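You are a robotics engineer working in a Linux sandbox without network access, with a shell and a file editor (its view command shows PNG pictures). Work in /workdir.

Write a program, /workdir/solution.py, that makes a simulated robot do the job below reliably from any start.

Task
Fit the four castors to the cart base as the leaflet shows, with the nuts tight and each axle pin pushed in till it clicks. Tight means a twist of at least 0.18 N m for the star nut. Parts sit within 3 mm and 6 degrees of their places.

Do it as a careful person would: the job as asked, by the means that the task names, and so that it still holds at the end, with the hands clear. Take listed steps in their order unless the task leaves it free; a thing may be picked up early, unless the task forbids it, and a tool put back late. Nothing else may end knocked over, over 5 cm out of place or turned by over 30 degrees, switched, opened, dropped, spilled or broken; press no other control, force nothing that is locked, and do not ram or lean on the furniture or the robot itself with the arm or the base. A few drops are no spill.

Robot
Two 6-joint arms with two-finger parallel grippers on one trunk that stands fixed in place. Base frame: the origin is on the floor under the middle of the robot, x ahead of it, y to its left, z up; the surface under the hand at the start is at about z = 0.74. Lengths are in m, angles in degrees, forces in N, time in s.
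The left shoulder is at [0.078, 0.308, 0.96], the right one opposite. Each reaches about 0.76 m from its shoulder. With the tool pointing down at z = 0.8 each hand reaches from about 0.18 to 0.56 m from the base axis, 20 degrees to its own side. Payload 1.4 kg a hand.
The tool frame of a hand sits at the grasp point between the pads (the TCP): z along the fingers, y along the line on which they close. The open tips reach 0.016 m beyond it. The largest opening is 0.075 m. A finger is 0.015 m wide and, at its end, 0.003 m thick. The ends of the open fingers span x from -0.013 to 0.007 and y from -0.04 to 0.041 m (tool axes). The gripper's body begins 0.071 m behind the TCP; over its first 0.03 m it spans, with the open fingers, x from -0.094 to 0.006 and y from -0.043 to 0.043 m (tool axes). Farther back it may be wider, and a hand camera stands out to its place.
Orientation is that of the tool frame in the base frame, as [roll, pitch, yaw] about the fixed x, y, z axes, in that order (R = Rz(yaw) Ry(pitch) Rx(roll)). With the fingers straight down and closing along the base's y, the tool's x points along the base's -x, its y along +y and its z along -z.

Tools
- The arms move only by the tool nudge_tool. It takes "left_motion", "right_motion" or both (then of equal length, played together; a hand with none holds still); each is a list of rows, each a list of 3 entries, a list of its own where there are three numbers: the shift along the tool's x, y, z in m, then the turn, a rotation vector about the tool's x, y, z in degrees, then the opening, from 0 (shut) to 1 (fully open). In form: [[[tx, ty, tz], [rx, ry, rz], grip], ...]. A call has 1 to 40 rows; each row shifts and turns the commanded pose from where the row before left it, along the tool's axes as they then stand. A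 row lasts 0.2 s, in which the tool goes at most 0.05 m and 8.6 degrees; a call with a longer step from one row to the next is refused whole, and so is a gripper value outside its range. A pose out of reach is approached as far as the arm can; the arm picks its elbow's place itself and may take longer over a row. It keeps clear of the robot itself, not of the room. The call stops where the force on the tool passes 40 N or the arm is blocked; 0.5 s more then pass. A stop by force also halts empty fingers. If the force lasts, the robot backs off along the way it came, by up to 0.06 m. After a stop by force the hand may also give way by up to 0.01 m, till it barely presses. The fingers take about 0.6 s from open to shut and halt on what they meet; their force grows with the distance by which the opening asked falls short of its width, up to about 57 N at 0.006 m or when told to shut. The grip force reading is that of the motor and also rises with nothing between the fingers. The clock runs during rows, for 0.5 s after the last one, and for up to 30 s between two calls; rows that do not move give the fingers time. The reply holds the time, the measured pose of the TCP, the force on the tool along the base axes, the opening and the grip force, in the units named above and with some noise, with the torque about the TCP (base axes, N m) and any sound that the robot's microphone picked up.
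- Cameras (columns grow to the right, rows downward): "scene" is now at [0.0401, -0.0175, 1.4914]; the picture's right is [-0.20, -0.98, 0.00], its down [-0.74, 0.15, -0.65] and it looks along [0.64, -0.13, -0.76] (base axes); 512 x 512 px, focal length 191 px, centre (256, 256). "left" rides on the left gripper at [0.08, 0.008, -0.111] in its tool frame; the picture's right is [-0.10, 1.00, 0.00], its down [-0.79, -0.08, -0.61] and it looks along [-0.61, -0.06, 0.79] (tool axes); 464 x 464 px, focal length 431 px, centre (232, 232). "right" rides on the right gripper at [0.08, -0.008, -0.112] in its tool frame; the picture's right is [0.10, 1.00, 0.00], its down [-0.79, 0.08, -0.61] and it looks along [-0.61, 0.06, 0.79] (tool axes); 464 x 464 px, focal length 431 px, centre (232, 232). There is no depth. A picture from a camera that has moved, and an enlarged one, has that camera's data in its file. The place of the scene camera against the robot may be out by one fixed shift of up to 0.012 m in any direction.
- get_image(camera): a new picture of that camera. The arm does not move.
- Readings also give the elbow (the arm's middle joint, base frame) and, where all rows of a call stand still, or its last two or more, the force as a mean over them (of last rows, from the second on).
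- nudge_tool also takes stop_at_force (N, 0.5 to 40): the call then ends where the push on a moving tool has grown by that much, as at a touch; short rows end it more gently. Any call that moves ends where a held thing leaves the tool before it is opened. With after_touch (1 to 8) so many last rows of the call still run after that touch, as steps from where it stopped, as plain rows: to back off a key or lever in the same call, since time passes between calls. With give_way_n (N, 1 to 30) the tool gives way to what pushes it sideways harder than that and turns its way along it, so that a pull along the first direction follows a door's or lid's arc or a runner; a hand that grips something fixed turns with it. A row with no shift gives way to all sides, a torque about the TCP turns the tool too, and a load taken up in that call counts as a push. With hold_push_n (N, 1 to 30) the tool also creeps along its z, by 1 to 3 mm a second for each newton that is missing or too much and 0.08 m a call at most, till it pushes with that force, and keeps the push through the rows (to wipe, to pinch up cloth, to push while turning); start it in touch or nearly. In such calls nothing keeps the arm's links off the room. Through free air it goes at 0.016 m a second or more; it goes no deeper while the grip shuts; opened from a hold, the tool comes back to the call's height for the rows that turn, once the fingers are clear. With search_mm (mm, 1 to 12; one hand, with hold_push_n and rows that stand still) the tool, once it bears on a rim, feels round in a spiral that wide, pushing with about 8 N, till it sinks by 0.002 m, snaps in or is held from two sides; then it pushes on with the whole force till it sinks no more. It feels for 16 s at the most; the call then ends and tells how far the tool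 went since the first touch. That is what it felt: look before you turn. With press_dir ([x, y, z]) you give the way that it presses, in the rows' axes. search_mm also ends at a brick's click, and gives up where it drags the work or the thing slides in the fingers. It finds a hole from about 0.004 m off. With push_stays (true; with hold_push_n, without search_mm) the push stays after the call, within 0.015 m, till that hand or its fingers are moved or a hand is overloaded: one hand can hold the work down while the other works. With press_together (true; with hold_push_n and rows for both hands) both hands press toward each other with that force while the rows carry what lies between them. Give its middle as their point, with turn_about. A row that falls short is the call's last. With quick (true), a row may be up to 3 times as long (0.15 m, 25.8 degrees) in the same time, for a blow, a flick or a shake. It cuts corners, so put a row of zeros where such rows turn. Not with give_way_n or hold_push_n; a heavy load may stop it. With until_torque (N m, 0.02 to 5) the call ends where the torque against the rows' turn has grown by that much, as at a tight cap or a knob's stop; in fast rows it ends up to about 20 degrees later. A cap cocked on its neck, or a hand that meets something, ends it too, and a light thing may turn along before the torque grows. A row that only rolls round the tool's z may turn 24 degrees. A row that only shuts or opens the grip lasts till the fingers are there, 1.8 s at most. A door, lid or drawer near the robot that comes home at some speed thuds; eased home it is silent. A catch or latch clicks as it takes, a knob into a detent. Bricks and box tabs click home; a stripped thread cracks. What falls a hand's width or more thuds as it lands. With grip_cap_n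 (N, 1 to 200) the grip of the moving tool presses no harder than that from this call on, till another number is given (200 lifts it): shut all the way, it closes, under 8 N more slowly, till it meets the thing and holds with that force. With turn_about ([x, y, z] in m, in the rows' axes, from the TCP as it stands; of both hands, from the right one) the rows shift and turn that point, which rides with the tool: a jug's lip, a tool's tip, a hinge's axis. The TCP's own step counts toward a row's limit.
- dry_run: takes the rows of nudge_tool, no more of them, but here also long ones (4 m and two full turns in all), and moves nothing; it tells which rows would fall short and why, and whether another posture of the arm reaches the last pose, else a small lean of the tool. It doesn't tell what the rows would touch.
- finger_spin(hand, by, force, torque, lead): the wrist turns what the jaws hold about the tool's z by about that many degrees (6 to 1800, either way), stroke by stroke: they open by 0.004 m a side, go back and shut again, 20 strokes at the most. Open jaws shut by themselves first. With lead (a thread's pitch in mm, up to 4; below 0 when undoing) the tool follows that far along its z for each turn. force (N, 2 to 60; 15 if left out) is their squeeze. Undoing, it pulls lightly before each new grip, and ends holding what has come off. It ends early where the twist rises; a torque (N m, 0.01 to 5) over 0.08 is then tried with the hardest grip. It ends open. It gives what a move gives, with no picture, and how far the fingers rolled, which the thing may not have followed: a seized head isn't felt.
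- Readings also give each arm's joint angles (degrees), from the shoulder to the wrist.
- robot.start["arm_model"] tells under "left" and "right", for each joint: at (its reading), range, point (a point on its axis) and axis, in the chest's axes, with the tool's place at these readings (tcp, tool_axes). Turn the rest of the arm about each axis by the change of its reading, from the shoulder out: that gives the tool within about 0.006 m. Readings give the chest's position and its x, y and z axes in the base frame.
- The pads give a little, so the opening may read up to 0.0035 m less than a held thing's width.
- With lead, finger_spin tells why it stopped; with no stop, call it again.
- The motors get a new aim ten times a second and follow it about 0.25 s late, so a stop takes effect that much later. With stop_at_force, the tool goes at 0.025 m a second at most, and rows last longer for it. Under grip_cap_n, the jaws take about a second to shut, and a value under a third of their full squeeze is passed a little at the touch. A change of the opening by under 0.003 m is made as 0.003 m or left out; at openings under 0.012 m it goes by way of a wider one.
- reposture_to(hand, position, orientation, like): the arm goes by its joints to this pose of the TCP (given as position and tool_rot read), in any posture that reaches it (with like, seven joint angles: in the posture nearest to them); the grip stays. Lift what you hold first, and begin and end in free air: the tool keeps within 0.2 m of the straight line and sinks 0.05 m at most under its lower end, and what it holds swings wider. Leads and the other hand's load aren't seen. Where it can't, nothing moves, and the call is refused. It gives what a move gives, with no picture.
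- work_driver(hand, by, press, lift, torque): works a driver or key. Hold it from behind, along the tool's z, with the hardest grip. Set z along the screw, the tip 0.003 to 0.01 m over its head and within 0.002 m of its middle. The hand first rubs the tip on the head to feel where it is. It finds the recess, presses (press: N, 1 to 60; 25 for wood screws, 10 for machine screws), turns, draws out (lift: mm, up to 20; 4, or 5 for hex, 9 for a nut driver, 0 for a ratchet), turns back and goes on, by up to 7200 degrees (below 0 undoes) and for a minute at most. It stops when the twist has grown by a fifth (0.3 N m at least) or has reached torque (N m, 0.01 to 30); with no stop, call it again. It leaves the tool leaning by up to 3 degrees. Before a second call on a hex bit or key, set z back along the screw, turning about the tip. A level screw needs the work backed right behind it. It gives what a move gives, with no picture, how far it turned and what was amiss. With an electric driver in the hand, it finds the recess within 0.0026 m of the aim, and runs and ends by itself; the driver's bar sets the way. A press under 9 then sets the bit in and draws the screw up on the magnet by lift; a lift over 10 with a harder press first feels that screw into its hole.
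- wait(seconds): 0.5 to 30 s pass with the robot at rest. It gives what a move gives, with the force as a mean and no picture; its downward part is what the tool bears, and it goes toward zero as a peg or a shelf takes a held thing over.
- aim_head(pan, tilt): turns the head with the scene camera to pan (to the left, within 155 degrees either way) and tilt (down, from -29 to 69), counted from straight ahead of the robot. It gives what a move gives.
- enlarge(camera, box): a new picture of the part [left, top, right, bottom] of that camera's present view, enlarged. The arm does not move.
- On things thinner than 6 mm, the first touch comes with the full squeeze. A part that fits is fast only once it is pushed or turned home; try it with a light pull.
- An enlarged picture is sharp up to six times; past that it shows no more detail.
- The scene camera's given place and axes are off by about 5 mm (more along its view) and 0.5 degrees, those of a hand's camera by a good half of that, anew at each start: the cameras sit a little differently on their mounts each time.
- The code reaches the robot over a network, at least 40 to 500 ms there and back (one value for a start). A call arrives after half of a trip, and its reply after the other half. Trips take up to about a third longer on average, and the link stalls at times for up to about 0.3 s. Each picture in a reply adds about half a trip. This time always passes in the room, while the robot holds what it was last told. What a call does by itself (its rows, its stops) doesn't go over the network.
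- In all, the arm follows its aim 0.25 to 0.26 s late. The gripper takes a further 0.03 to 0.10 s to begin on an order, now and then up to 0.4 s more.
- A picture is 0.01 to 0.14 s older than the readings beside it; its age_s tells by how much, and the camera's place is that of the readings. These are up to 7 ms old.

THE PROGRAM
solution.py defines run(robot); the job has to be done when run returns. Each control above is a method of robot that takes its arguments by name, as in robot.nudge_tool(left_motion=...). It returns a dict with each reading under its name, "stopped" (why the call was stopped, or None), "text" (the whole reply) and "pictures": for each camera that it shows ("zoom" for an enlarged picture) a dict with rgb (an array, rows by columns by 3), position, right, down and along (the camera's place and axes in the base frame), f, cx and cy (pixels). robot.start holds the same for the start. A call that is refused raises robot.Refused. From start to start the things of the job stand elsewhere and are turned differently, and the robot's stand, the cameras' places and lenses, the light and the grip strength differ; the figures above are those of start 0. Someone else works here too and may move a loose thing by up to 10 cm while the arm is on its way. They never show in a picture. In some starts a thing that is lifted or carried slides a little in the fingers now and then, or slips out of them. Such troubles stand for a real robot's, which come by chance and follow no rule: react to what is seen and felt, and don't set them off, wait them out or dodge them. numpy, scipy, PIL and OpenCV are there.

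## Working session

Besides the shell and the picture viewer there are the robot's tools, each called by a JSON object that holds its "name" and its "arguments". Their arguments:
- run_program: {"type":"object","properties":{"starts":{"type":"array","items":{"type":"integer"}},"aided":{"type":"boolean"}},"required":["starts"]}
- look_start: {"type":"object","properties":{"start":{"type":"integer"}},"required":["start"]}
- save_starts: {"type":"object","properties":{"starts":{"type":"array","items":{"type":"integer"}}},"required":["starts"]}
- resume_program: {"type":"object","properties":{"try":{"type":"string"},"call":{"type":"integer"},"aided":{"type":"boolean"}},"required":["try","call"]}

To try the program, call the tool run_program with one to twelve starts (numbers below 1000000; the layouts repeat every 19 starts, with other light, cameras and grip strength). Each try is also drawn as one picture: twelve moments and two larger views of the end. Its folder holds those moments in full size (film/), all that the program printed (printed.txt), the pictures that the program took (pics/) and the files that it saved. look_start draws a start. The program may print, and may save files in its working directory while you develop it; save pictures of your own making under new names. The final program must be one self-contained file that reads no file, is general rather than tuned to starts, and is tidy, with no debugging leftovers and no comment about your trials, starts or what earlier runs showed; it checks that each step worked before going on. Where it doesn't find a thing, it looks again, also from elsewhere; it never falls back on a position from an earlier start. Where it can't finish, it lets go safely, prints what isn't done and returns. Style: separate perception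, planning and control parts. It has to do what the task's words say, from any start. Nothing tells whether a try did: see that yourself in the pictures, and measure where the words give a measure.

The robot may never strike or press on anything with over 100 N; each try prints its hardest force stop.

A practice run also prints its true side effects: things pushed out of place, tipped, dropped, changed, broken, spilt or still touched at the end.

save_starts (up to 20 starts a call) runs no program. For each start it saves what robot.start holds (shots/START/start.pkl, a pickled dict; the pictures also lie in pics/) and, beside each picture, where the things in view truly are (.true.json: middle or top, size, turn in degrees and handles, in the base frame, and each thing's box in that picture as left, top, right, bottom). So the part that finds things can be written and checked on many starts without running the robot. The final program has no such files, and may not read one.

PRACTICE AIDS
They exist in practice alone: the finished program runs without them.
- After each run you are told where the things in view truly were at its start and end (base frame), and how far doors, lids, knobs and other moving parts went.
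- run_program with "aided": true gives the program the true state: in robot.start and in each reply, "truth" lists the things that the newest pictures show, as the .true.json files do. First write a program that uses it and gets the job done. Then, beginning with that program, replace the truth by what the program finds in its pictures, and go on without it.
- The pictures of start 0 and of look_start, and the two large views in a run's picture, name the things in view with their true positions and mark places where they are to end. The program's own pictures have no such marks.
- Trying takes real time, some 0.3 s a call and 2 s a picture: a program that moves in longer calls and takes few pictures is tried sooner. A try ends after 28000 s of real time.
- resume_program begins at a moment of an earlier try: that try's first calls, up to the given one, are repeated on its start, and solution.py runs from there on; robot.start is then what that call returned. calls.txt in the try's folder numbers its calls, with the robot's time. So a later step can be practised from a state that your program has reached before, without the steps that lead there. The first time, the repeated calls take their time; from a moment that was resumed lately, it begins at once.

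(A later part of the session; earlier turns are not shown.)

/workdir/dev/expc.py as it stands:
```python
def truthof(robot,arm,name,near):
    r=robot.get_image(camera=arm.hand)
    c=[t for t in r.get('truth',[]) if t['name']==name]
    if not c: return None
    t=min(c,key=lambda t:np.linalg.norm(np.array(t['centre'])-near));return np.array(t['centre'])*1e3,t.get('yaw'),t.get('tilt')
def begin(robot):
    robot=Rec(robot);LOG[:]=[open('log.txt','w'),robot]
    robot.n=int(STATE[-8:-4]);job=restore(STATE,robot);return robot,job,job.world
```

```bash
cd /workdir && cat src/p5*.py
```

```text
# ---------------------------------------------------------------- planning: room for the hand

def hand_points():
    """Points on the gripper in the tool's axes, and the side with which each moves as the fingers open."""
    points = []
    for z in (16, 14, 10, 6, 0, -7, -15, -24, -31, -38, -48, -71):
        front, back, inner, outer = (np.interp(-z, -FINGER[:, 0], column) for column in FINGER[:, 1:].T)
        for x in np.linspace(back, front, int((front - back) / (7 if z > -20 else 16)) + 2):
            points += [(x, side * y, z, side) for side in (1, -1) for y in (inner, outer)]
    body = np.r_[block((-94, -44, 6), (-45, 0, 45), (-71, -101)), block((-80, -10), (-35, 35), (-135, -170)),
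                 block((20, 35, 50, 65), (-8, 8), (-113,))]
    points = np.r_[points, np.c_[body, np.zeros(len(body))]]
    return points[:, :3] * MM, points[:, 3]


HAND_POINTS, HAND_SIDES = hand_points()
CAMERA_POINTS = block((-12, 0, 12), (-12, 12), (-24, -12, 0)) * MM   # the housing, in the camera's axes


class Terrain:
    """The height of whatever stands on the table."""
    CELL, ORIGIN, SIZE = 1.5 * MM, np.array([.1, -.8]), (560, 1070)

    def __init__(self, world, without=()):
        board = world.board.T
        self.heights, self.grown = np.full(self.SIZE, board[2, 3] - BOARD_THICK, np.float32), {}
        x, y = (self.ORIGIN[k] + self.CELL * np.arange(self.SIZE[k]) - board[k, 3] for k in (0, 1))
        self.heights[np.ix_(x > LEAFLET_X, np.abs(y - world.leaflet) < LEAFLET_HALF)] += .3
        self.heights[:, np.abs(y) > WALL] += .3
        for thing in world.standing() + world.holders:
            for solid in thing.shape.solids if thing not in without else []:
                self.add(solid, thing.T)

    def cells(self, P):
        return np.clip(np.rint((P[..., :2] - self.ORIGIN) / self.CELL).astype(int), 0, np.array(self.SIZE) - 1)

    def add(self, solid, T):
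        cells = self.cells(apply(T, solid.corners))
        (i, j), (k, m) = cells.min(0), cells.max(0) + 1
        x, y = np.meshgrid(self.ORIGIN[0] + self.CELL * np.arange(i, k), self.ORIGIN[1] + self.CELL * np.arange(j, m), indexing="ij")
        top, bottom = np.full(x.shape, np.inf), np.full(x.shape, -np.inf)
        for a, b, c, d in solid.planes @ inv(T):
            z = -(a * x + b * y + d - .4 * self.CELL * np.hypot(a, b)) / (c if abs(c) > 1e-6 else 1e-6)
            top, bottom = (np.minimum(top, z), bottom) if c > -1e-6 else (top, np.maximum(bottom, z))
        patch = self.heights[i:k, j:m]
        patch[:] = np.where(top > bottom, np.maximum(patch, top), patch)

    def headroom(self, poses, points, margin):
        """For each pose, the least height of the points over anything within the margin beside them."""
        reach = int(round(margin / self.CELL))
        if reach not in self.grown:
            self.grown[reach] = cv2.dilate(self.heights, cv2.getStructuringElement(cv2.MORPH_ELLIPSE, (2 * reach + 1,) * 2))
        P = apply(poses, points)
        cells = self.cells(P)
        return (P[..., 2] - self.grown[reach][cells[..., 0], cells[..., 1]]).min(-1)


# ---------------------------------------------------------------- planning: grips

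UP = np.array([0, 0, 1.])


class Grip:
    """A way to hold a part: the tool's pose in the part's axes, with the width held and a cost."""

    def __init__(self, centre, across, reach, tilt, width, cost=0., leans=(), spare=16):
        y, centre = np.array(across, float), np.array(centre) * MM
        R = np.c_[np.cross(UP, y), y, -UP]
        outline = np.r_[FINGER[5::-1, [1, 0]], FINGER[:6, [2, 0]]] * MM
        side, depth = (outline @ turn("y", -tilt * DEG)[::2, ::2].T).T
        tip, level = depth.argmax(), depth.max() - reach * MM
        middle = (np.interp(level, depth[:tip + 1], side[:tip + 1]) + np.interp(-level, -depth[tip:], side[tip:])) / 2
        self.T = pose(R @ turn("y", -tilt * DEG), centre - R @ (middle, 0, level))
        self.width, self.cost, self.tilt, self.key = width * MM, cost, tilt, (width, tilt // 12)
        self.opening, self.gaps = min(width + spare, 74) * MM, (width + np.array([-4.5, 2 if width > 20 else .5])) * MM
        self.leant = [(np.eye(4), 0.)] + [(shift(*centre) @ pose(exp_rot(R[:, 0] * lean * side * DEG)) @ shift(*-centre), .5 + lean / 8)
                                          for lean in leans for side in (1, -1)]

    def holds(self, gap):
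        return self.gaps[0] < gap < self.gaps[1]

    def closed(self, gap):
        """This grip once the fingers have halted at the gap."""
        grip = copy(self)
        grip.gaps = max(gap - 4.5 * MM, gap / 2), np.inf
        return grip

    def as_held(self, part):
        """This grip as it has turned out, with the part where it is seen in the fingers."""
        grip = copy(self)
        grip.T, grip.cost = inv(part.local), 0.
        return grip


GRIPS = dict(
    pad=[Grip((x, 0, 5), (0, 1, 0), 3.5, tilt, 50, abs(tilt - 10) / 30 + abs(x) / 60)
         for x in (0, -20, 20) for tilt in (-10, 0, 10, 20, 30, 40)],
    fork=[Grip((x, 0, 16), (0, -1, 0), 7, tilt, 28.2, abs(tilt) / 30, (8, 14, 20) if tilt <= 0 else (), 19)
          for x, tilt in ((9.5, -20), (9, -10), (6.5, 0), (4, 10))]
    + [Grip((25, -1.6, 35), (0, side, 0), 8, tilt, 31.4, 1.5 + abs(tilt - 15) / 30, (8, 14, 20))
       for side in (1, -1) for tilt in (0, 15, 30)],
    nut=[Grip((0, 0, 11), (0, 1, 0), 6.5, tilt, 26.5, abs(tilt) / 25, (8, 15)) for tilt in (-30, -15, 0, 15, 25, 35, 42, 50)],
    wheel=[Grip((0, 0, 0), (1, 0, 0), 9, tilt, 53.8, abs(tilt - 15) / 30) for tilt in (-45, -15, 0, 15, 25, 35, 45)],
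    pin=[Grip((-7.3, 0, 0), (0, side, 0), 3.7, tilt, 14, abs(tilt - 10) / 30)
         for side in (1, -1) for tilt in (-40, -15, 0, 10, 20, 30, 40, 50)])
PINCHES = dict(   # where a part can be pinched however it lies: place, axis, width and the opening to come with
    pad=[((0, 0, 4), 1, 50, 70), ((0, 0, 4), 2, 8, 36)],
    fork=[((25, -1.6, 35), 1, 31.4, 54), ((-30, 0, 2), 1, 36, 54), ((-30, 0, 2), 2, 3.8, 30)],
    nut=[((0, 0, 11), 1, 26.5, 42), ((0, 0, 8), 2, 16, 42)],
    wheel=[((0, 0, 0), 0, 53.8, 74), ((0, 0, 0), 1, 20, 60)],
    pin=[((-7, 0, 0), 1, 14, 32)])
PIN_PROUD, NUT_PROUD = 10 * MM, 6.4 * MM   # pins and nuts are let go this far from home, then squeezed in or run down
GATES = dict(   # how far from where it is let go a part first meets what it goes onto
    pad=STUD_TOP * MM - BASE_TOP, fork=(STUD_TOP - PAD_THICK) * MM - BASE_TOP, wheel=36 * MM,
    nut=(STUD_TOP - PAD_THICK - PLATE_THICK) * MM - BASE_TOP - NUT_PROUD, pin=PIN_SHAFT * MM - PIN_PROUD)
RUN_UP = 26 * MM                           # the joints' friction settles over this much of a straight approach
NUT_TURNS = [Grip((0, 0, 11), (0, 1, 0), 3.5, tilt, 26.5, abs(tilt - 15) / 15) for tilt in (0, 8, 15, 22, 30)]
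SQUEEZES = [Grip(AXLE + (0, (CHEEK + PIN_HEAD - CATCH) / 2, 0), (0, side, 0), 7, tilt, 58, abs(tilt - 10) / 30)
            for side in (1, -1) for tilt in (-15, 0, 10, 20, 30, 40)]
PEG_GRIPS = {(x, y): [Grip((x * PEG[0], y * PEG[1], PEG_TOP - 5), (y, 0, 0), 4.5, tilt, 5.8, abs(tilt - 20) / 30)
                      for tilt in (10, 20, 30)] for x in (1, -1) for y in (1, -1)}


ATTITUDES = hanging(0, np.arange(-42, 55, 6)[:, None] * DEG, np.arange(-45, 46, 15) * DEG).reshape(-1, 3, 3)
SETTLES = dict(pad=25, fork=45, nut=22, wheel=8, pin=25)   # let go within so many degrees of upright, a part ends upright


def tipped(kind, ups, rest=UPRIGHT):
    """By how many degrees a part is off one of its rests, given the way up in its own axes."""
    return np.arccos((ups @ (rest @ likenesses(kind, 72)[:, :3, :3])[:, 2].T).max(-1).clip(-1, 1)) / DEG


def settling(kind, ups):
    """The cost of letting a part go with these ways up: by how far it has to fall, and how it then lies."""
    rests = [R for R, _, _ in ALL_RESTS[kind] if kind != "wheel" or R[2, 1] in (0, 1)]
    return np.min([3 * (tipped(kind, ups, R) / (25 if k else SETTLES[kind])) ** 2 + tipped(kind, R[2]) / 9 + 3 * (k > 0)
                   for k, R in enumerate(rests)], 0)


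def way_out(T):
    """The direction nearest to straight up in which open fingers leave what lies between them."""
    up = UP - T[..., 2, 1, None] * T[..., :3, 1]
    return up / np.linalg.norm(up, axis=-1, keepdims=True)


def backed(T, distance, direction=None):
    return pose(T[..., :3, :3], T[..., :3, 3] + distance * (way_out(T) if direction is None else np.asarray(direction)))


def way_in(site):
    """The direction from which a part comes to its site."""
    return -site.T[:3, 0] if site.kind == "pin" else UP


def release_pose(site):
    return backed(site.T, dict(pin=PIN_PROUD, nut=NUT_PROUD).get(site.kind, 0), way_in(site))


# ---------------------------------------------------------------- planning: which hand takes a part where

class Pick:
    """How a part is taken up: the hand, the grip, and the tool's pose in the part's axes before and after it closes."""

    def __init__(self, hand, grip, before, after):
        self.hand, self.grip, self.before, self.after = hand, grip, before, after


class Drop:
    """Where a held part goes next, with the tool's pose in its axes there; final if that is its site."""

    def __init__(self, goal, tool, final=False):
        self.goal, self.tool, self.final = goal, tool, final

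    def tool_pose(self, part, place):
        """The tool's pose at which the held part is at a place, as near to the planned pose as may be."""
        return nearest_like(part.kind, place, place @ self.tool @ part.local) @ inv(part.local)


class Planner:
    CARRY = 6.   # the cost of one more carry

    def __init__(self, world):
        self.world, self.failures = world, Counter()

    def cloud(self, hand, gap):
        """Points on a hand and its camera, in the tool's axes."""
        return np.r_[HAND_POINTS + np.outer(HAND_SIDES, (0, gap / 2, 0)), apply(self.world.cameras[hand].local, CAMERA_POINTS)]

    def strain(self, hand, poses, rise=.03):
        """How awkward tool poses are for an arm, there and a little higher; infinite if out of reach."""
        tool = self.world.tools[hand]
        wrist = apply(poses, -tool.chain.TCP - (0, 0, tool.chain.WRIST))[..., 1] - self.world.board.T[1, 3]
        total = np.where(np.abs(wrist) < WALL - .04, 0, np.inf)
        for height, share in ((0, 1.), (rise, .5)):
            q = tool.chain.inverse(backed(poses, height, UP)) - tool.offset
            slack = tool.chain.slack(q) / DEG
            total = total + np.where(slack > 3 * share, share * (np.maximum(14 - slack, 0) / 8) ** 2, np.inf)
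        return total + (np.maximum(50 * DEG - q[..., 2], 0) / (30 * DEG)) ** 2 + (q[..., 4] / (45 * DEG)) ** 2

    def rate(self, hand, poses, gap, terrain):
        """The cost of having the tool at each of the poses, with the fingers open by the gap."""
        cost = np.full(poses.shape[:-2], np.inf)
        steep = (poses[..., 2, 2] < -.45) & (np.abs(poses[..., 2, 1]) < .8)
        cost[steep] = self.strain(hand, poses[steep]) + 2 * poses[steep][:, 2, 1] ** 2
        cloud = self.cloud(hand, gap)
        for margin, penalty in ((1.5 * MM, np.inf), (4.5 * MM, 1.5), (9 * MM, .5)):
            left = np.isfinite(cost)
            cost[left] += np.where(terrain.headroom(poses[left], cloud, margin) > .7 * MM, 0, penalty)
        return cost

    def options(self, kind, grips, hands, places, terrain, extra=lambda *_: 0):
        """For each hand, grip and pose of the part: the least cost, and the tool's pose in the part's axes."""
        likes = likenesses(kind, 72 if len(places) == 1 else 24)
        costs = np.zeros((len(hands), len(grips), len(places)))
        tools = np.zeros(costs.shape + (4, 4))
        for (h, hand), (g, grip) in product(enumerate(hands), enumerate(grips)):
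            poses = np.array(places)[:, None] @ likes @ grip.T
            cost = self.rate(hand, poses, grip.opening, terrain) + extra(hand, grip, poses)
            costs[h, g], tools[h, g] = cost.min(1) + grip.cost / 2, likes[cost.argmin(1)] @ grip.T
        return costs, tools

    def arrivals(self, site, grips, hands, terrain):
        def extra(hand, grip, poses):
            if site.kind == "pin":
                return self.rate(hand, backed(poses, GATES["pin"] + RUN_UP, way_in(site)), grip.width, terrain) / 3
            return np.where(poses[..., 2, 2] < -.8, 0, self.CARRY)

        return self.options(site.kind, grips, hands, [release_pose(site)], terrain, extra)

    def free_places(self, part, axes, terrain):
        """Poses with the given axes in which a part can be put down, on the base or on the board."""
        world = self.world
        spots = [apply(world.base.T, (x, y, 0)) for x, y in ((0, 0), (-.04, 0), (.04, 0), (0, .05), (0, -.05), (0, .1), (0, -.1))]
        spots += world.grid((-.13, -.07, 0), (-.39, -.35, .26, .36))
        places = np.concatenate([world.lying(part.kind, axes, spot) for spot in spots])
        places = places[np.ptp(world.support(apply(places, part.shape.corners[::2])), axis=1) < MM]
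        return places[terrain.headroom(places, part.shape.rows[::3, :3], 12 * MM) > -1.5 * MM]

    def onward(self, stops, site, terrain):
        """The cost of getting a part from each of the stopovers to a site."""
        between = self.options(site.kind, GRIPS[site.kind], HANDS, stops, terrain)[0]
        end = self.arrivals(site, GRIPS[site.kind], HANDS, terrain)[0]
        to_go = np.full(len(stops), np.inf)
        for _ in range(3):
            rest = np.minimum(end, (between + to_go).min(2, keepdims=True))
            to_go = self.CARRY + (between + rest).min((0, 1))
        return to_go

    def carries(self, part, site, grips, hands, terrain, so_far=0., direct=True):
        """For each hand, grip and place to leave a part, its site first: the cost to the site, the tool's pose; and the places."""
        places = [release_pose(site)]
        costs, tools = self.arrivals(site, grips, hands, terrain)
        costs = costs + so_far + (0 if direct else np.inf)
        if costs.min() > self.CARRY:
            period = dict(nut=15, pad=180, wheel=180).get(part.kind, 360)
            stops = list(self.free_places(part, turn("z", np.arange(0, period, 15) * DEG), terrain))
            if stops:
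                here, there = self.options(part.kind, grips, hands, stops, terrain)
                costs = np.concatenate([costs, so_far + here + self.onward(stops, site, terrain)], 2)
                places, tools = places + stops, np.concatenate([tools, there], 2)
        return costs, tools, places

    def pick(self, part, site, without=()):
        """How to take up a part for the cheapest way to a site; None if there is none."""
        terrain, grips, likes = Terrain(self.world, [part, *without]), GRIPS[part.kind], likenesses(part.kind, 72)
        costs, picks = np.zeros((len(HANDS), len(grips), 1)), {}
        for (h, hand), (g, grip) in product(enumerate(HANDS), enumerate(grips)):
            tools = np.array([likes @ lean @ grip.T for lean, _ in grip.leant])
            cost = self.rate(hand, part.T @ tools, grip.opening, terrain) + [[extra] for _, extra in grip.leant]
            at = np.unravel_index(cost.argmin(), cost.shape)
            costs[h, g] = cost[at] + grip.cost / 2 + self.failures[part, grip.key]
            picks[h, g] = Pick(hand, grip, tools[at], likes[at[1]] @ grip.T)
        if costs.min() < 2 * self.CARRY:
            total = self.carries(part, site, grips, HANDS, terrain, costs)[0]
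            if np.isfinite(total.min()):
                h, g, n = np.unravel_index(total.argmin(), total.shape)
                DEBUG("pick", part.kind, part.middle, site.corner, "start %.1f total %.1f" % (costs[h, g, 0], total.min()), HANDS[h], "grip", g, grips[g].tilt, n)
                return picks[h, g]

    def grab(self, part, without=()):
        """How to take up a part anyhow, so that it can be laid down better; None if it is out of reach."""
        terrain, best = Terrain(self.world, without), (np.inf, None)
        spins, tilts = pose(turn("z", np.arange(72) * 5 * DEG)), [*range(-30, 45, 8), 45, 48, 51, 54]
        awkward = 4 * (ATTITUDES[:, 2, 2] + 1) + 4 * ATTITUDES[:, 2, 1] ** 2
        for (centre, axis, width, opening), tilt, reach, short in product(PINCHES[part.kind], tilts, (3, 6.5), (0, 4)):
            grip = Grip((-short, 0, 0), (0, 1, 0), reach, tilt, width, 0, (7, 14), opening - width)
            about, axes = shift(*apply(part.T, np.array(centre) * MM)), (part.T @ likenesses(part.kind, 72))[:, :3, axis]
            poses = np.array([about @ spins @ lean @ grip.T for lean, _ in grip.leant])
            along = poses[..., :3, 1] @ axes.T
            askew = np.arccos(np.abs(along).max(-1).clip(max=1)) / DEG
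            square = askew < 32
            ups = np.einsum("nij,kj->nki", (inv(part.T) @ poses[square])[:, :3, :3], ATTITUDES[:, 2])
            outlook = (settling(part.kind, ups) + awkward).min(1)
            for hand in HANDS:
                cost = np.full(askew.shape, np.inf)
                cost[square] = self.rate(hand, poses[square], grip.opening, terrain) + outlook
                cost += (askew / 12) ** 2 + abs(tilt - 10) / 15 + short / 4 + (6.5 - reach) / 3 + self.failures[part, grip.key]
                at = np.unravel_index(cost.argmin(), cost.shape)
                if cost[at] < best[0]:
                    k = np.abs(along[at]).argmax()
                    squared = about @ pose(exp_rot(np.cross(axes[k] * np.sign(along[at][k]), poses[at][:3, 1]))) @ inv(about) @ part.T
                    grip.gaps = np.array([.6 * width, opening - 6]) * MM
                    best = cost[at], Pick(hand, grip, inv(part.T) @ poses[at], inv(squared) @ poses[at]), askew[at], at[0], reach, short
        DEBUG("grab", part.kind, part.middle, "%.1f" % best[0], best[1] and (best[1].hand, best[1].grip.tilt, best[1].grip.width), np.array(best[2:]))
        return best[1]

    def drop(self, part, site, hand, grip, direct):
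        """The next place of a held part on its cheapest way to a site; None if there is none."""
        costs, tools, places = self.carries(part, site, [grip.as_held(part)], [hand], Terrain(self.world), direct=direct)
        n = costs.argmin()
        DEBUG("drop", part.kind, "%.1f" % costs.min(), n, places[n][:2, 3])
        return Drop(places[n], tools[0, 0, n], n == 0) if np.isfinite(costs.min()) else None

    def unload(self, part, hand, grip):
        """A free place for a held part, in a pose in which it stays put and is as near upright as may be."""
        terrain, best = Terrain(self.world), (np.inf, None)
        attitudes, lifts = ATTITUDES @ part.local[:3, :3], np.array([0, 6, 15])[:, None] * MM
        for least, axes in sorted(zip(settling(part.kind, attitudes[:, 2]), attitudes), key=lambda a: a[0]):
            if least < best[0]:
                places = backed(self.free_places(part, turn("z", np.arange(0, 360, 30) * DEG) @ axes, terrain), lifts[..., None], UP)
                cost = least + self.rate(hand, places @ inv(part.local), grip.opening, terrain) + lifts / MM
                if cost.size and cost.min() < best[0]:
                    best = cost.min(), places[np.unravel_index(cost.argmin(), cost.shape)]
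        if best[1] is None:
            raise Trouble("there is no place to put the %s down" % part.kind)
        DEBUG("unload %.1f" % best[0], best[1][:3, 3], tipped(part.kind, best[1][2, :3]), (best[1] @ inv(part.local))[2, :3])
        return Drop(best[1], inv(part.local))

    def blocker(self, part):
        """How to take up a loose neighbour without which a part could be taken: the neighbour and the pick, or None."""
        loose = [p for p in self.world.loose() if p is not part and np.linalg.norm(p.middle - part.middle) < .22]
        loose.sort(key=lambda p: np.linalg.norm(p.middle - part.middle))
        for group in [g for count in (1, 2) for g in combinations(loose[:4], count)] + [loose]:
            if self.grab(part, group):
                return next(((p, pick) for p in sorted(group, key=lambda p: p.middle[0]) for pick in [self.grab(p)] if pick), None)

    def arc(self, site):
        """The hand and grip that turn a nut best, and the nut's first and last heading in a clockwise stroke."""
        terrain, best = Terrain(self.world, [site.part]), (np.inf,)
        angles = -np.arange(72) * 10 * DEG
        for hand, grip in product(HANDS, NUT_TURNS):
            poses = site.T @ pose(turn("z", angles)) @ grip.T
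            cost = np.maximum(*(self.rate(hand, backed(poses, up, UP), grip.opening, terrain) for up in (-2 * MM, NUT_PROUD)))
            for first, steps in product(range(36), range(4, 19)):
                run = cost[first:first + steps + 3]
                total = 54 / steps + run.mean() + run.max() / 2 + grip.cost
                best = (total, hand, grip, angles[first], angles[first + steps]) if total < best[0] else best
        if not np.isfinite(best[0]):
            raise Trouble("no hand can turn the nut")
        DEBUG("arc %.1f" % best[0], best[1], best[2].tilt, np.array(best[3:]) / DEG)
        return best[1:]

    def choose(self, T, grips, hands=HANDS, without=()):
        """The best of the hands, and the best of the grips on a thing at T."""
        terrain, local = Terrain(self.world, without), np.array([grip.T for grip in grips])
        costs = np.array([self.rate(hand, T @ local, grips[0].opening, terrain) + [grip.cost for grip in grips] for hand in hands])
        if not np.isfinite(costs.min()):
            raise Trouble("no hand reaches there")
        h, g = np.unravel_index(costs.argmin(), costs.shape)
        return hands[h], grips[g]

    def base_handles(self):
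        """A grip for each hand on the near peg at its side of the base."""
        base = self.world.base
        places = {corner: apply(base.T, np.r_[PEG * corner, 0] * MM) for corner in PEG_GRIPS}
        return dict(self.choose(base.T, PEG_GRIPS[min(places, key=lambda c: places[c][0] - side * places[c][1])], [hand])
                    for hand, side in zip(HANDS, (1, -1)))

    def sweep(self, part, gap):
        """How to rake a part nearer with the open fingertips: the hand, their pose behind it, and the way they go."""
        world, best = self.world, (np.inf,)
        terrain, others = Terrain(world), Terrain(world, [part])
        middle = np.r_[part.middle[:2], max(world.support(part.middle), world.board.T[2, 3]) + 2 * MM]
        outline = part.shape.rows[::3, :3]
        for hand in HANDS:
            radial = heading(middle - world.tools[hand].chain.root)
            for aside in np.arange(-30, 31, 10) * DEG:
                outward = turn("z", radial + aside)[:, 0]
                free = others.headroom(backed(part.T, -np.arange(1, 16)[:, None] * .01, outward), outline, 3 * MM) > -2 * MM
                length = .01 * np.argmin(np.r_[free, False])
                tilts = np.arange(10, 53, 3)[:, None] * DEG
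                R = hanging(radial + aside, tilts)
                beyond = np.arange(0, .08, .003)[:, None]
                poses = pose(R, middle + beyond * outward - R @ (FINGER[0, [1, 3, 0]] * MM))
                cost = self.rate(hand, poses, gap, terrain) + 3 * tilts + 20 * beyond[:, 0] + 2 * abs(aside) - 40 * min(length, .1)
                at = np.unravel_index(cost.argmin(), cost.shape)
                if length > .015 and cost[at] < best[0]:
                    best = cost[at], hand, poses[at], -outward * (length + .004)
        if not np.isfinite(best[0]):
            return None
        return best[1:]

    def vantage(self, point, part=None, distances=(.18, .22, .26, .3, .34, .38)):
        """A hand, and a pose for it from which its camera has a clear view of a point or of a part there."""
        world, terrain, choices = self.world, Terrain(self.world), []
        for hand, aside, tilt in product(HANDS, (0, -25, 25, -50, 50), (-15, 0, 15, 28)):
            mount = world.cameras[hand].local
            R = hanging(heading(point - world.tools[hand].chain.root) + aside * DEG, tilt * DEG)
            sight = R @ mount[:3, :3] @ (0, -.2, 1)
            poses = pose(R, point - np.outer(distances, sight) - R @ mount[:3, 3])
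            cost = self.rate(hand, backed(poses, -.02, UP), .07, terrain) + 20 * np.array(distances) + abs(aside) / 50 + abs(tilt) / 30
            choices.append((cost.min() + 5 * bool(world.held(hand)), hand, poses[cost.argmin()]))
        choices = [c for c in sorted(choices, key=lambda c: c[0])[:10] if np.isfinite(c[0])]
        if not choices:
            raise Trouble("no hand can look there")
        return min(choices, key=lambda c: c[0] - (8 * world.share_in_sight(*c[1:], part) if part else 0))[1:]

    def base_cost(self, T):
        """How hard the worst stud of a base at T is to reach with an upright tool, through a quarter turn."""
        studs = apply(T, block((STUD[0], -STUD[0]), (STUD[1], -STUD[1]), (STUD_TOP,)) * MM)
        poses = pose(hanging(np.arange(-180, 180, 15) * DEG)[None], studs[:, None])
        return np.min([np.sort(self.strain(hand, poses, .02), 1)[:, 2] for hand in HANDS], 0).clip(max=50).max()

    def base_goal(self):
        """A pose for the base from which the hands reach all four corners, with its near studs over the board."""
        world, base = self.world, self.world.base
        terrain = Terrain(world, [base] + [p for p in world.parts if p.parent is not world.board])
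        now = inv(world.board.T) @ base.T
        rim, best = base.shape.rows[base.shape.rows[:, 2] < 2 * MM, :3], []
        for x in np.arange(STUD[0] * MM - BOARD_HALF[0] + .002, now[0, 3] + .02, .01):
            for y in now[1, 3] + np.arange(-.06, .061, .01):
                T = nearest_like("base", world.board.T @ shift(x, y), base.T)
                if terrain.headroom(T, rim, 14 * MM) > -2 * MM:
                    best.append((self.base_cost(T) + 15 * abs(y - now[1, 3]) + 5 * abs(x - now[0, 3]), T))
        return min(best, key=lambda b: b[0])[1] if best else base.T

    def way(self, hand, goal, gap, clear=.035):
        """Tool poses from where a hand is to the goal, passing over everything with what it holds."""
        tool, held = self.world.tools[hand], self.world.held(hand)
        cloud = np.r_[self.cloud(hand, gap), apply(held.local, held.shape.rows[::2, :3])] if held else self.cloud(hand, gap)
        poses = tool.chain.between(tool.T, goal, np.linspace(0, 1, 41))
        needed = poses[:, 2, 3] + clear - np.maximum(Terrain(self.world).headroom(poses, cloud, .016), -.1)
        along = np.r_[0, np.cumsum(np.linalg.norm(np.diff(poses[:, :2, 3], axis=0), axis=1) + .002)]
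        poses[:, 2, 3] = np.maximum(poses[:, 2, 3], (needed - .35 * np.abs(along - along[:, None])).max(1))
        return poses
```

```bash
cd /workdir && sed -n 95,258p src/p2*.py; ls runs | tail -15; ls runs/023_start110 | head -60 | tr '\n' ' '; ls dev
```

```text
        for solid in self.solids:
            rows = rows[~solid.hides(eye, rows[:, :3], -.15 * MM)]
        return rows


BOARD_HALF, BOARD_THICK = np.array([.1764, .4415]), .009
BASE_HALF, BASE_TOP = np.array([.102, .152]), .0255
STUD, PEG = np.array([78, 67]), np.array([78, 127])
STUD_TOP, PEG_TOP = 49, 37
PAD_THICK, PLATE_THICK = 8, 3.8
FORK_HOLES, AXLE = (-35, 25), np.array([25, 0, 35])
CHEEK, CATCH = 14.1, 17.3
PIN_HEAD, PIN_SHAFT = 13.3, 27.2
STEPS = ("pad", "fork", "nut", "wheel", "pin")


def bevelled(x, y, bottom, top, bevel):
    return np.r_[block((-x, x), (-y, y), (bottom + bevel, top - bevel)),
                 block((bevel - x, x - bevel), (bevel - y, y - bevel), (bottom, top))]


def board_shape():
    x, y = BOARD_HALF / MM
    return (Shape().solid(block((-x, x), (-y, y), (-9, -4)), step=10, crease=0)
            .solid(block((5.5 - x, x - 5.5), (5.5 - y, y - 5.5), (-.5, 0)), step=10, crease=1)
            .done(lambda P: np.abs(P[:, 2] + .3) > .25))


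def base_shape():
    top = BASE_TOP / MM
    shape = Shape().solid(bevelled(*BASE_HALF / MM, 0, top, 1), step=6, crease=0)
    for corner in block((1, -1), (1, -1), (0,)):
        for place, height, tip in ((STUD, STUD_TOP, 1.75), (PEG, PEG_TOP, 2.25)):
            shape.solid(lathe([(2.9, top), (2.9, height - 2), (tip, height)], 2, np.r_[place, 0] * corner, 16), step=2, crease=0)
    return shape.done()


def pad_shape():
    shape = Shape().solid(bevelled(52, 25, 0, PAD_THICK, .75), DARK, 3, 0)
    for x in (-30, 30):
        shape.ring((x, 0, PAD_THICK), 3.75, 2)
    return shape.done()


def fork_shape():
    shape = Shape().solid(block((-52, 52), (-18, 18), (0, PLATE_THICK)))
    cheek = [(25 + side * half, z) for side in (1, -1) for half, z in ((22.5, PLATE_THICK), (22.5, 5.5), (9.6, 43.9))]
    for side in (1, -1):
        shape.solid([(x, side * y, z) for x, z in cheek for y in (10.9, CHEEK)], step=3)
    shape.ring(AXLE + (0, CHEEK, 0), 3.1, 1, 1, 8).ring(AXLE + (0, -10.9, 0), 3.1, 1, 1, 8).ring(AXLE + (0, 10.9, 0), 3.1, 1, -1, 8)
    shape.solid(lathe([(6.8, -CHEEK), (6.8, -CATCH)], 1, AXLE, 16), DARK, crease=0)
    for x in (10.3, 39.6):
        shape.solid(block((x - 1.5, x + 1.5), (-11, 11), (PLATE_THICK, 10.3)), None)
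    for x in FORK_HOLES:
        shape.ring((x, 0, PLATE_THICK), 3.3, 2)
    return shape.done()


def nut_shape():
    shape = Shape().solid(lathe([(11.9, 6), (11.9, 16)]), DARK, 1.5, .3).solid(lathe([(8, 0), (8, 6)]), DARK, 2, 0)
    for lobe in lathe([(9.5, 0)], sides=6):
        shape.solid(lathe([(4.5, 6), (4.5, 16)], 2, lobe, 12), DARK, 1.5, .3)
    return shape.glossy_top().ring((0, 0, 16), 3.2, 2, 1, 10).ring((0, 0, 0), 3.2, 2, -1, 10).done()


def wheel_shape():
    shape = Shape().solid(lathe([(24.9, -10), (26.9, -6.9), (26.9, 6.9), (24.9, 10)], 1, sides=40), BLUE, 3, 0)
    for side in (1, -1):
        shape.ring((0, 10 * side, 0), 19, 1, side, 36).ring((0, 10 * side, 0), 3.8, 1, side, 10)
    return shape.done()


def pin_shape():
    return (Shape().solid(lathe([(7, -PIN_HEAD), (7, 0)], 0), RED, 1.5, 0)
            .solid(lathe([(2.93, 0), (2.93, 23.3), (1.5, PIN_SHAFT)], 0, sides=16), step=2, crease=0).done())


def cradle_shape():
    return Shape().solid(block((-22, 22), (-14, 14), (0, 8)), None).done()


def rest_shape():
    return (Shape().solid(block((-14, -8), (-9, 9), (0, 7)), None)
            .solid(block((11, 23), (-7, 7), (0, 11)), None)
            .solid(block((11, 23), (4, 7), (11, 15)), None).solid(block((11, 23), (-7, -4), (11, 15)), None).done())


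FINGER = np.array([   # z, x of the straight edge, x of the flared edge, inner face, outer face
    (16, 6.7, -3.85, 0, 2.7), (14, 6.6, -5.7, .2, 2.9), (6, 6.6, -14.9, .1, 4.7), (-7, 6, -26.3, .8, 7.3),
    (-24, 6.9, -41, 1.8, 12.8), (-38, 6.6, -60, 2, 21), (-48, 6.6, -96, 3, 28), (-71, 6.6, -98, 3, 28)])


def finger_shape(side):
    shape = Shape()
    for rows in (FINGER[:4], FINGER[3:6], FINGER[5:]):
        corners = [(x, side * y, z) for z, front, back, inner, outer in rows
                   for x, y in ((front, inner), (front, outer), (back, inner), (back, inner + 2))]
        shape.solid(corners, DARK, 1.5, 0)
    return shape.done(lambda P: P[:, 2] > -23)


SHAPES = dict(board=board_shape(), base=base_shape(), pad=pad_shape(), fork=fork_shape(), nut=nut_shape(),
              wheel=wheel_shape(), pin=pin_shape(), cradle=cradle_shape(), rest=rest_shape())

HALF_TURNS = {axis: pose(turn(axis, np.pi)) for axis in "xyz"}
SYMMETRY = dict(   # the half turns that leave a thing as it is, and the axis about which any turn serves as well
    board=("z", None), base=("z", None), pad=("z", None), fork=("", None), nut=("", "z"), wheel=("z", "y"), pin=("", "x"))


def likenesses(kind, steps=24):
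    flips, axis = SYMMETRY[kind]
    spins = pose(turn(axis, np.arange(steps) * 2 * np.pi / steps)) if axis else np.eye(4)[None]
    return np.concatenate([spins] + [HALF_TURNS[flip] @ spins for flip in flips])


def nearest_like(kind, goal, T):
    """Of the poses that serve as well as the goal, the one that is turned least from T."""
    flips, axis = SYMMETRY[kind]
    options = [goal] + [goal @ HALF_TURNS[flip] for flip in flips]
    if axis:
        j, k = ("xyz".index(axis) + np.array([1, 2])) % 3
        offsets = [inv(G) @ T for G in options]
        options = [G @ pose(turn(axis, np.arctan2(D[k, j] - D[j, k], D[j, j] + D[k, k]))) for G, D in zip(options, offsets)]
    return max(options, key=lambda G: np.trace(G[:3, :3].T @ T[:3, :3]))


def alike(kind, A, B):
    """Whether a plan for a thing at one pose still serves with the thing at the other."""
    change = difference(nearest_like(kind, A, B), B)
    return np.linalg.norm(change[:3]) < .01 and np.linalg.norm(change[3:]) < 10 * DEG


class Site:
    """The place of one part on the base, or on the fork that has been fitted there."""

    def __init__(self, kind, corner, carrier, mm, yaw=0., under=None):
        self.kind, self.corner, self.carrier, self.under = kind, corner, carrier, under
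        self.part, self.done, self.checked = None, False, False
        self.local = pose(turn("z", yaw * DEG), np.array(mm) * MM)

    @property
    def parent(self):
        return self.carrier.part if isinstance(self.carrier, Site) else self.carrier

    @property
    def T(self):
        return (self.parent or self.carrier).T @ self.local

    def misfit(self, T):
        """Shift in the site's axes, and turn, by which a part at T is out of place."""
        D = inv(nearest_like(self.kind, self.T, T)) @ T
        return apply(inv(self.T), T[:3, 3]), np.linalg.norm(log_rot(D[:3, :3]))


def leaflet_sites(base):
    """All sites in the leaflet's order of steps. Cheeks face outward; a pin goes in opposite the catch."""
    sites, top = [], BASE_TOP / MM
    for corner in ((1, 1), (1, -1), (-1, 1), (-1, -1)):
        (x, y), side = STUD * corner, corner[1]
        pad = Site("pad", corner, base, (x, side * (STUD[1] + PEG[1]) / 2, top), 90)
        fork = Site("fork", corner, base, (x, y - side * FORK_HOLES[0], top + PAD_THICK), 90 * side, under=pad)
        sites += [pad, fork, Site("nut", corner, base, (x, y, top + PAD_THICK + PLATE_THICK), under=fork),
                  Site("wheel", corner, fork, AXLE), Site("pin", corner, fork, AXLE + (0, CHEEK, 0), -90)]
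    return sorted(sites, key=lambda site: STEPS.index(site.kind))
021_start108
021_start109
022_start100
023_start110
023_start111
023_start112
023_start113
023_start114
023_start115
023_start116
023_start117
023_start118
023_start119
023_start120
023_start121
calls.txt film.png fits log.txt printed.txt solution.py state_0047.pkl state_0125.pkl state_0166.pkl state_0210.pkl state_0281.pkl state_0354.pkl state_0394.pkl state_0452.pkl state_0548.pkl state_0701.pkl state_0844.pkl state_0964.pkl state_1104.pkl state_1149.pkl state_1224.pkl state_1269.pkl state_1321.pkl state_1516.pkl state_1573.pkl state_1660.pkl state_1848.pkl arm0.py
audit.py
dbg.py
dimf.py
dims.py
ed.py
errmodel.py
exp1.py
exp2.py
exp3.py
exp4.py
exp5.py
exp6.py
exp7.py
exp8.py
expb.sh
expc.py
fit3.py
fitgeo.py
fv.sh
joints.py
kin.py
leaf.py
lg.sh
locktest.py
main.py
moves.py
off.py
ov.py
plantest.py
pushes.py
rec.py
rep.py
replay.py
smoke.py
t_up.py
tools.py
vis0.py
```

```bash
cd /workdir && cat dev/lg.sh; cat dev/exp8.py | head -80; cat dev/expb.sh; awk '/===== pin/{f=1} f' runs/023_start110/log.txt | grep -v "glide\|look \|HEARD None \[\]" | head -90 | cut -c1-170
```

```text
#!/bin/bash
# lg.sh RUN FROM TO [all] : log lines, without glide/feed unless all
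awk -v a=$2 -v b=$3 '{n=substr($1,2)+0} n>=a && n<=b' /workdir/runs/$1/log.txt | if [ -z "$4" ]; then grep -vE "glide|feed|stops so far"; else grep -v "stops so far"; fi | python3 -c "
import sys,re
for l in sys.stdin:
    l=l.rstrip()
    if ' look ' in l or ' survey ' in l:
        w=l.split();k=[x for x in w[2:] if '*' in x or x.startswith('base') or not ':' in x];o=[float(x.split(':')[1]) for x in w[2:] if ':' in x and x not in k]
        l=' '.join(w[:2]+k)+(' (%d others %.2f..%.2f)'%(len(o),min(o),max(o)) if o else '')
    l=re.sub(r' +',' ',l).replace('[ ','[').replace(' ]',']');l=re.sub(r'(\.\d\d)\d+',r'\1',l)
    print(l[:${W:-150}])
"
def run(robot):
    robot=Rec(robot);LOG[:]=[None,robot]
    job=Job(robot);arm=job.arms['right']
    def show(tag): print(tag,'aim-read',(arm.chain.inverse(arm.aim)-arm.tool.q)/DEG,'p',arm.read[:3,3]/MM,[l for l in arm.text.split('\n') if not l.startswith(('left_','right_','chest','head pan','left joints','right joints','stops so far'))])
    def resync(T,like=True):
        r=robot.wait(seconds=.5)
        try:
            r=robot.reposture_to(hand='right',position=T[:3,3].tolist(),orientation=Rotation.from_matrix(T[:3,:3]).as_euler('xyz',degrees=True).tolist(),**(dict(like=list(r['right_joint angles'])) if like else {}))
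            arm.note(r);arm.aim=T;show('resync')
        except robot.Refused as e: print('refused',e)
    def wiggle():
        A=arm.aim
        for s in (1,-1):
            q=arm.chain.inverse(A)
            arm.play(arm.paced(q,q-s*np.array([3,2,2,4,4,4])*DEG,.02));arm.play(arm.paced(arm.chain.inverse(arm.aim),q,.02)+[A]*2);show('  wiggle')
    show('start')
    G=pose(hanging(-.3,.2),(.33,-.3,.9));arm.follow(line(arm.tool.T,G));show('moved');wiggle()
    resync(arm.aim);wiggle()
    G2=pose(hanging(-.8,.2),(.26,-.48,.83));arm.follow(line(arm.tool.T,G2));show('moved');wiggle();H=arm.aim
    ok=arm.follow(line(arm.tool.T,backed(G2,-.2,UP)),stride=.01,stop_at_force=14);show('pressed %s'%ok)
    arm.follow(line(arm.tool.T,G2));show('up');wiggle()
    resync(arm.aim);wiggle()
    resync(backed(arm.aim,.02,UP),False);wiggle()
#!/bin/bash
# expb.sh FILE STATE
cd /workdir; cat src/p*.py dev/rec.py dev/dbg.py > solution.py; echo "KINDS=STEPS;SITES=None;STATE='/workdir/runs/$2.pkl'" >> solution.py; sed '/^def run/,$d' dev/main.py >> solution.py; cat dev/expc.py $1 >> solution.py; python3 -m py_compile solution.py
[1321] ===== pin (1, -1) [ 0.51 -0.16]
[1321] pick pin [ 0.39 -0.34  0.76] (1, -1) start 0.0 total 6.6 right grip 3 10 378
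[1323] hover change [ 0.34  0.27 -0.03 -0.02 -0.02  3.12]
[1332] gripped pin gap 12.3 short 0.1
[1334] held pin 0.61 gap 12.3 vs grip [-0.01  0.03  0.01  0.17 -1.17  0.95]
[1334] drop pin 6.6 379 [ 0.51 -0.42]
[1343]   feed -3.3 left -1.0 [0. 0.] [-1.63 -1.01  0.    0.04  0.43 -0.13]
[1344]   feed -6.3 left -1.5 [0. 0.] [-1.51 -0.11  0.    0.14  0.43 -0.14]
[1348] pick pin [ 0.51 -0.43  0.75] (1, -1) start 0.3 total 0.6 right grip 12 20 0
[1351] hover change [ 1.05 -1.55 -0.13 -0.01 -0.    0.86]
[1360] gripped pin gap 12.3 short 2.9
[1362] held pin 0.61 gap 12.3 vs grip [-0.85  0.    2.28 -0.01 -0.84 -0.03]
[1362] drop pin 0.1 0 [ 0.52 -0.16]
[1364] slid pin 0.53 -> 0.67 [-0.46  0.19  0.88  0.53  0.3   1.02]
[1374] gate pin aim 0.5 [-29.17   2.4    0.16] 0.5 true-belief [-0.5  0.1  0.8]
[1375]   push 15.2 left 18.8 [ 0.   -0.34  1.53  0.17 -0.46 -0.3 ]
[1376]   push 11.2 left 18.4 [ 0.   -0.22  1.38  0.14 -0.86 -0.3 ]
[1377]   push 7.2 left 18.1 [ 0.   -0.11  1.47  0.22 -0.97 -0.26]
[1378]   push 3.2 left 18.0 [ 0.   -0.11  1.37  0.32 -0.98 -0.23]
[1379]   push -0.8 left 17.7 [-0.    0.    1.26  0.31 -1.07 -0.23]
[1380]   push -4.8 left 17.6 [-0.    0.2   1.47  0.22 -1.07 -0.16]
[1381]   push -6.4 left 17.5 [-0.    0.21  1.47  0.31 -1.08 -0.13]
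[1383] entered pin left 18.9 [-28.87   0.35   6.2 ] 1.2 true-belief [-1.2  0.1  0.9]
[1396] gate pin aim 1.8 [-29.25   1.02   3.07] 0.2 true-belief [-0.7 -0.3  0.9]
[1397]   push 15.3 left 18.8 [ 0.   -0.66  1.17  0.11 -0.58 -0.15]
[1398]   push 11.3 left 18.5 [ 0.   -0.35  1.41  0.25 -1.09 -0.18]
[1399]   push 7.3 left 18.3 [ 0.   -0.15  1.13  0.26 -0.99 -0.08]
[1400]   push 3.3 left 18.0 [-0.   -0.04  0.93  0.36 -1.   -0.05]
[1401]   push -0.7 left 18.0 [-0.    0.16  1.22  0.35 -1.1  -0.04]
[1402]   push -4.7 left 17.5 [-0.    0.17  1.02  0.06 -1.07 -0.15]
[1403]   push -6.5 left 17.3 [-0.    0.18  0.91  0.16 -1.19  0.09]
[1405] entered pin left 20.4 [-30.38  -0.25  10.25] 1.4 true-belief [-0.8 -0.5  1.9]
[1418] gate pin aim -1.0 [-29.61   1.    -0.77] 0.2 true-belief [-1.1 -0.4  1.8]
[1419]   push 15.6 left 17.1 [-0.    0.16 -0.39  0.22 -0.19 -0.36]
[1420]   push 11.6 left 14.2 [-0.    0.64 -0.28  0.12 -0.18 -0.29]
[1421]   push 7.6 left 12.4 [-0.    0.6  -0.51  0.28 -0.5  -0.32]
[1422]   push 3.6 left 12.1 [-0.    0.71 -0.26  0.33 -1.   -0.48]
[1423]   push -0.4 left 11.8 [-0.01  1.02 -0.76  0.33 -1.   -0.38]
[1424]   push -4.4 left 11.7 [-0.01  1.02 -0.76  0.42 -1.01 -0.35]
[1425]   push -8.4 left 10.9 [-0.01  1.14 -0.56  0.41 -1.11 -0.35]
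[1426]   push -12.4 left 9.5 [-0.01  0.98 -1.24  0.15 -0.89 -0.25]
[1427]   push -14.5 left 9.9 [-0.01  1.17 -0.95  0.14 -0.99 -0.25]
[1429] entered pin left 11.6 [-21.57  -0.44  -0.79] 1.1 true-belief [-1.1  0.1  0.9]
[1442] gate pin aim 0.5 [-28.87   2.21   0.65] 0.5 true-belief [-0.7  0.2  1.4]
[1443]   push 14.8 left 17.8 [ 0.01 -0.91  1.04  0.08 -0.31 -0.22]
[1444]   push 10.8 left 17.5 [ 0.   -0.6   0.91  0.25 -0.62 -0.16]
[1445]   push 6.8 left 17.5 [ 0.   -0.51  1.4   0.15 -0.72 -0.19]
[1446]   push 2.8 left 16.9 [ 0.   -0.29  1.02  0.15 -0.61 -0.19]
[1447]   push -1.2 left 16.5 [-0.    0.02  0.91  0.25 -0.72  0.04]
[1448]   push -5.2 left 16.6 [-0.    0.22  1.28  0.32 -1.03  0.08]
[1449]   push -7.4 left 16.1 [-0.    0.13  1.27  0.32 -1.13  0.08]
[1451] entered pin left 21.6 [-31.57  -0.09  12.08] 2.1 true-belief [-0.4 -0.   1.2]
[1464] gate pin aim 3.0 [-30.3    1.02   3.75] 0.2 true-belief [-0.1  0.1  1.2]
[1465]   push 16.3 left 17.5 [ 0.   -0.39 -0.25  0.19 -0.21 -0.25]
[1466]   push 12.3 left 17.1 [-0.    0.02  0.66  0.32 -1.12 -0.28]
[1467]   push 8.3 left 16.8 [ 0.   -0.08  0.55  0.22 -1.22 -0.31]
[1468]   push 4.3 left 16.6 [-0.    0.13  0.25  0.31 -1.22 -0.28]
[1469]   push 0.3 left 16.5 [-0.    0.33 -0.04  0.23 -1.12 -0.21]
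[1470]   push -3.7 left 15.2 [-0.    0.36 -0.34  0.13 -1.11 -0.24]
[1471]   push -7.7 left 15.2 [-0.    0.36 -0.06  0.12 -1.31 -0.24]
[1472]   push -8.8 left 14.9 [-0.    0.37 -0.07  0.2  -1.51 -0.21]
[1474] entered pin left 18.8 [-28.76   1.5   13.19] 2.0 true-belief [-0.6 -0.4  1. ]
[1487] gate pin aim -2.4 [-29.16  -0.68  -0.86] 0.2 true-belief [-1.   0.3  1.9]
[1488]   push 15.1 left 14.5 [-0.01  0.84  0.3   0.06  0.04 -0.28]
[1489]   push 10.5 left 11.2 [-0.    0.44  1.09  0.13 -0.27 -0.25]
[1490]   push 6.5 left 10.1 [-0.01  0.87  0.48  0.13 -0.47 -0.05]
[1491]   push 2.5 left 8.2 [-0.01  0.92 -0.03  0.21 -0.67 -0.12]
[1492]   push -1.5 left 8.0 [-0.01  0.93  0.27  0.2  -0.67 -0.12]
[1493]   push -5.5 left 7.5 [-0.01  1.04 -0.04  0.29 -0.78 -0.09]
[1494]   push -9.5 left 7.0 [-0.01  0.86  0.24  0.38 -0.99 -0.06]
[1495]   push -13.5 left 6.0 [-0.01  0.98 -0.05  0.28 -0.98 -0.09]
[1496]   push -17.5 left 5.1 [-0.    0.81 -0.05  0.18 -0.97 -0.12]
[1497]   push -18.9 left 5.0 [-0.01  0.91  0.34  0.27 -1.08 -0.09]
[1499] entered pin left 7.8 [-17.85  -0.36  -1.02] 1.2 true-belief [-0.5 -0.8  1.1]
[1502] placed pin 0.7689112427539421 [-16.86  -0.24  -2.04] 1.5
[1514] HEARD None ['heard: snap']
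[1514] squeezed gap 44.9 True
[1516] ===== pin (1, 1) [0.48 0.09]
[1516] pick pin [ 0.48 -0.35  0.76] (1, 1) start 0.2 total 1.1 right grip 4 20 0
[1519] hover change [-0.06  0.68  0.02 -0.04  0.    3.11]
[1528] gripped pin gap 12.3 short 0.5
[1530] held pin 0.71 gap 12.3 vs grip [-0.55  0.04  0.26 -0.17 -2.31 -0.47]
[1530] drop pin 0.9 0 [0.47 0.09]
[1543] gate pin aim 0.5 [-30.84   0.82   0.28] 0.1 true-belief [  48.9 -255.1   -0.3]
[1544]   push 16.8 left 15.8 [ 0.01 -0.17  1.05 -0.09  0.03  0.01]
[1545]   push 11.8 left 11.0 [ 0.01 -0.51  0.56  0.03  0.11 -0.07]
[1546]   push 7.0 left 8.9 [ 0.01 -0.58  0.53 -0.06  0.54  0.17]
[1547]   push 3.0 left 7.5 [ 0.01 -0.54  1.01 -0.24  1.09  0.28]
[1548]   push -1.0 left 7.1 [ 0.01 -0.86  1.35 -0.41  1.22  0.43]
[1549]   push -5.0 left 6.6 [ 0.01 -0.97  1.04 -0.31  1.2   0.45]
```

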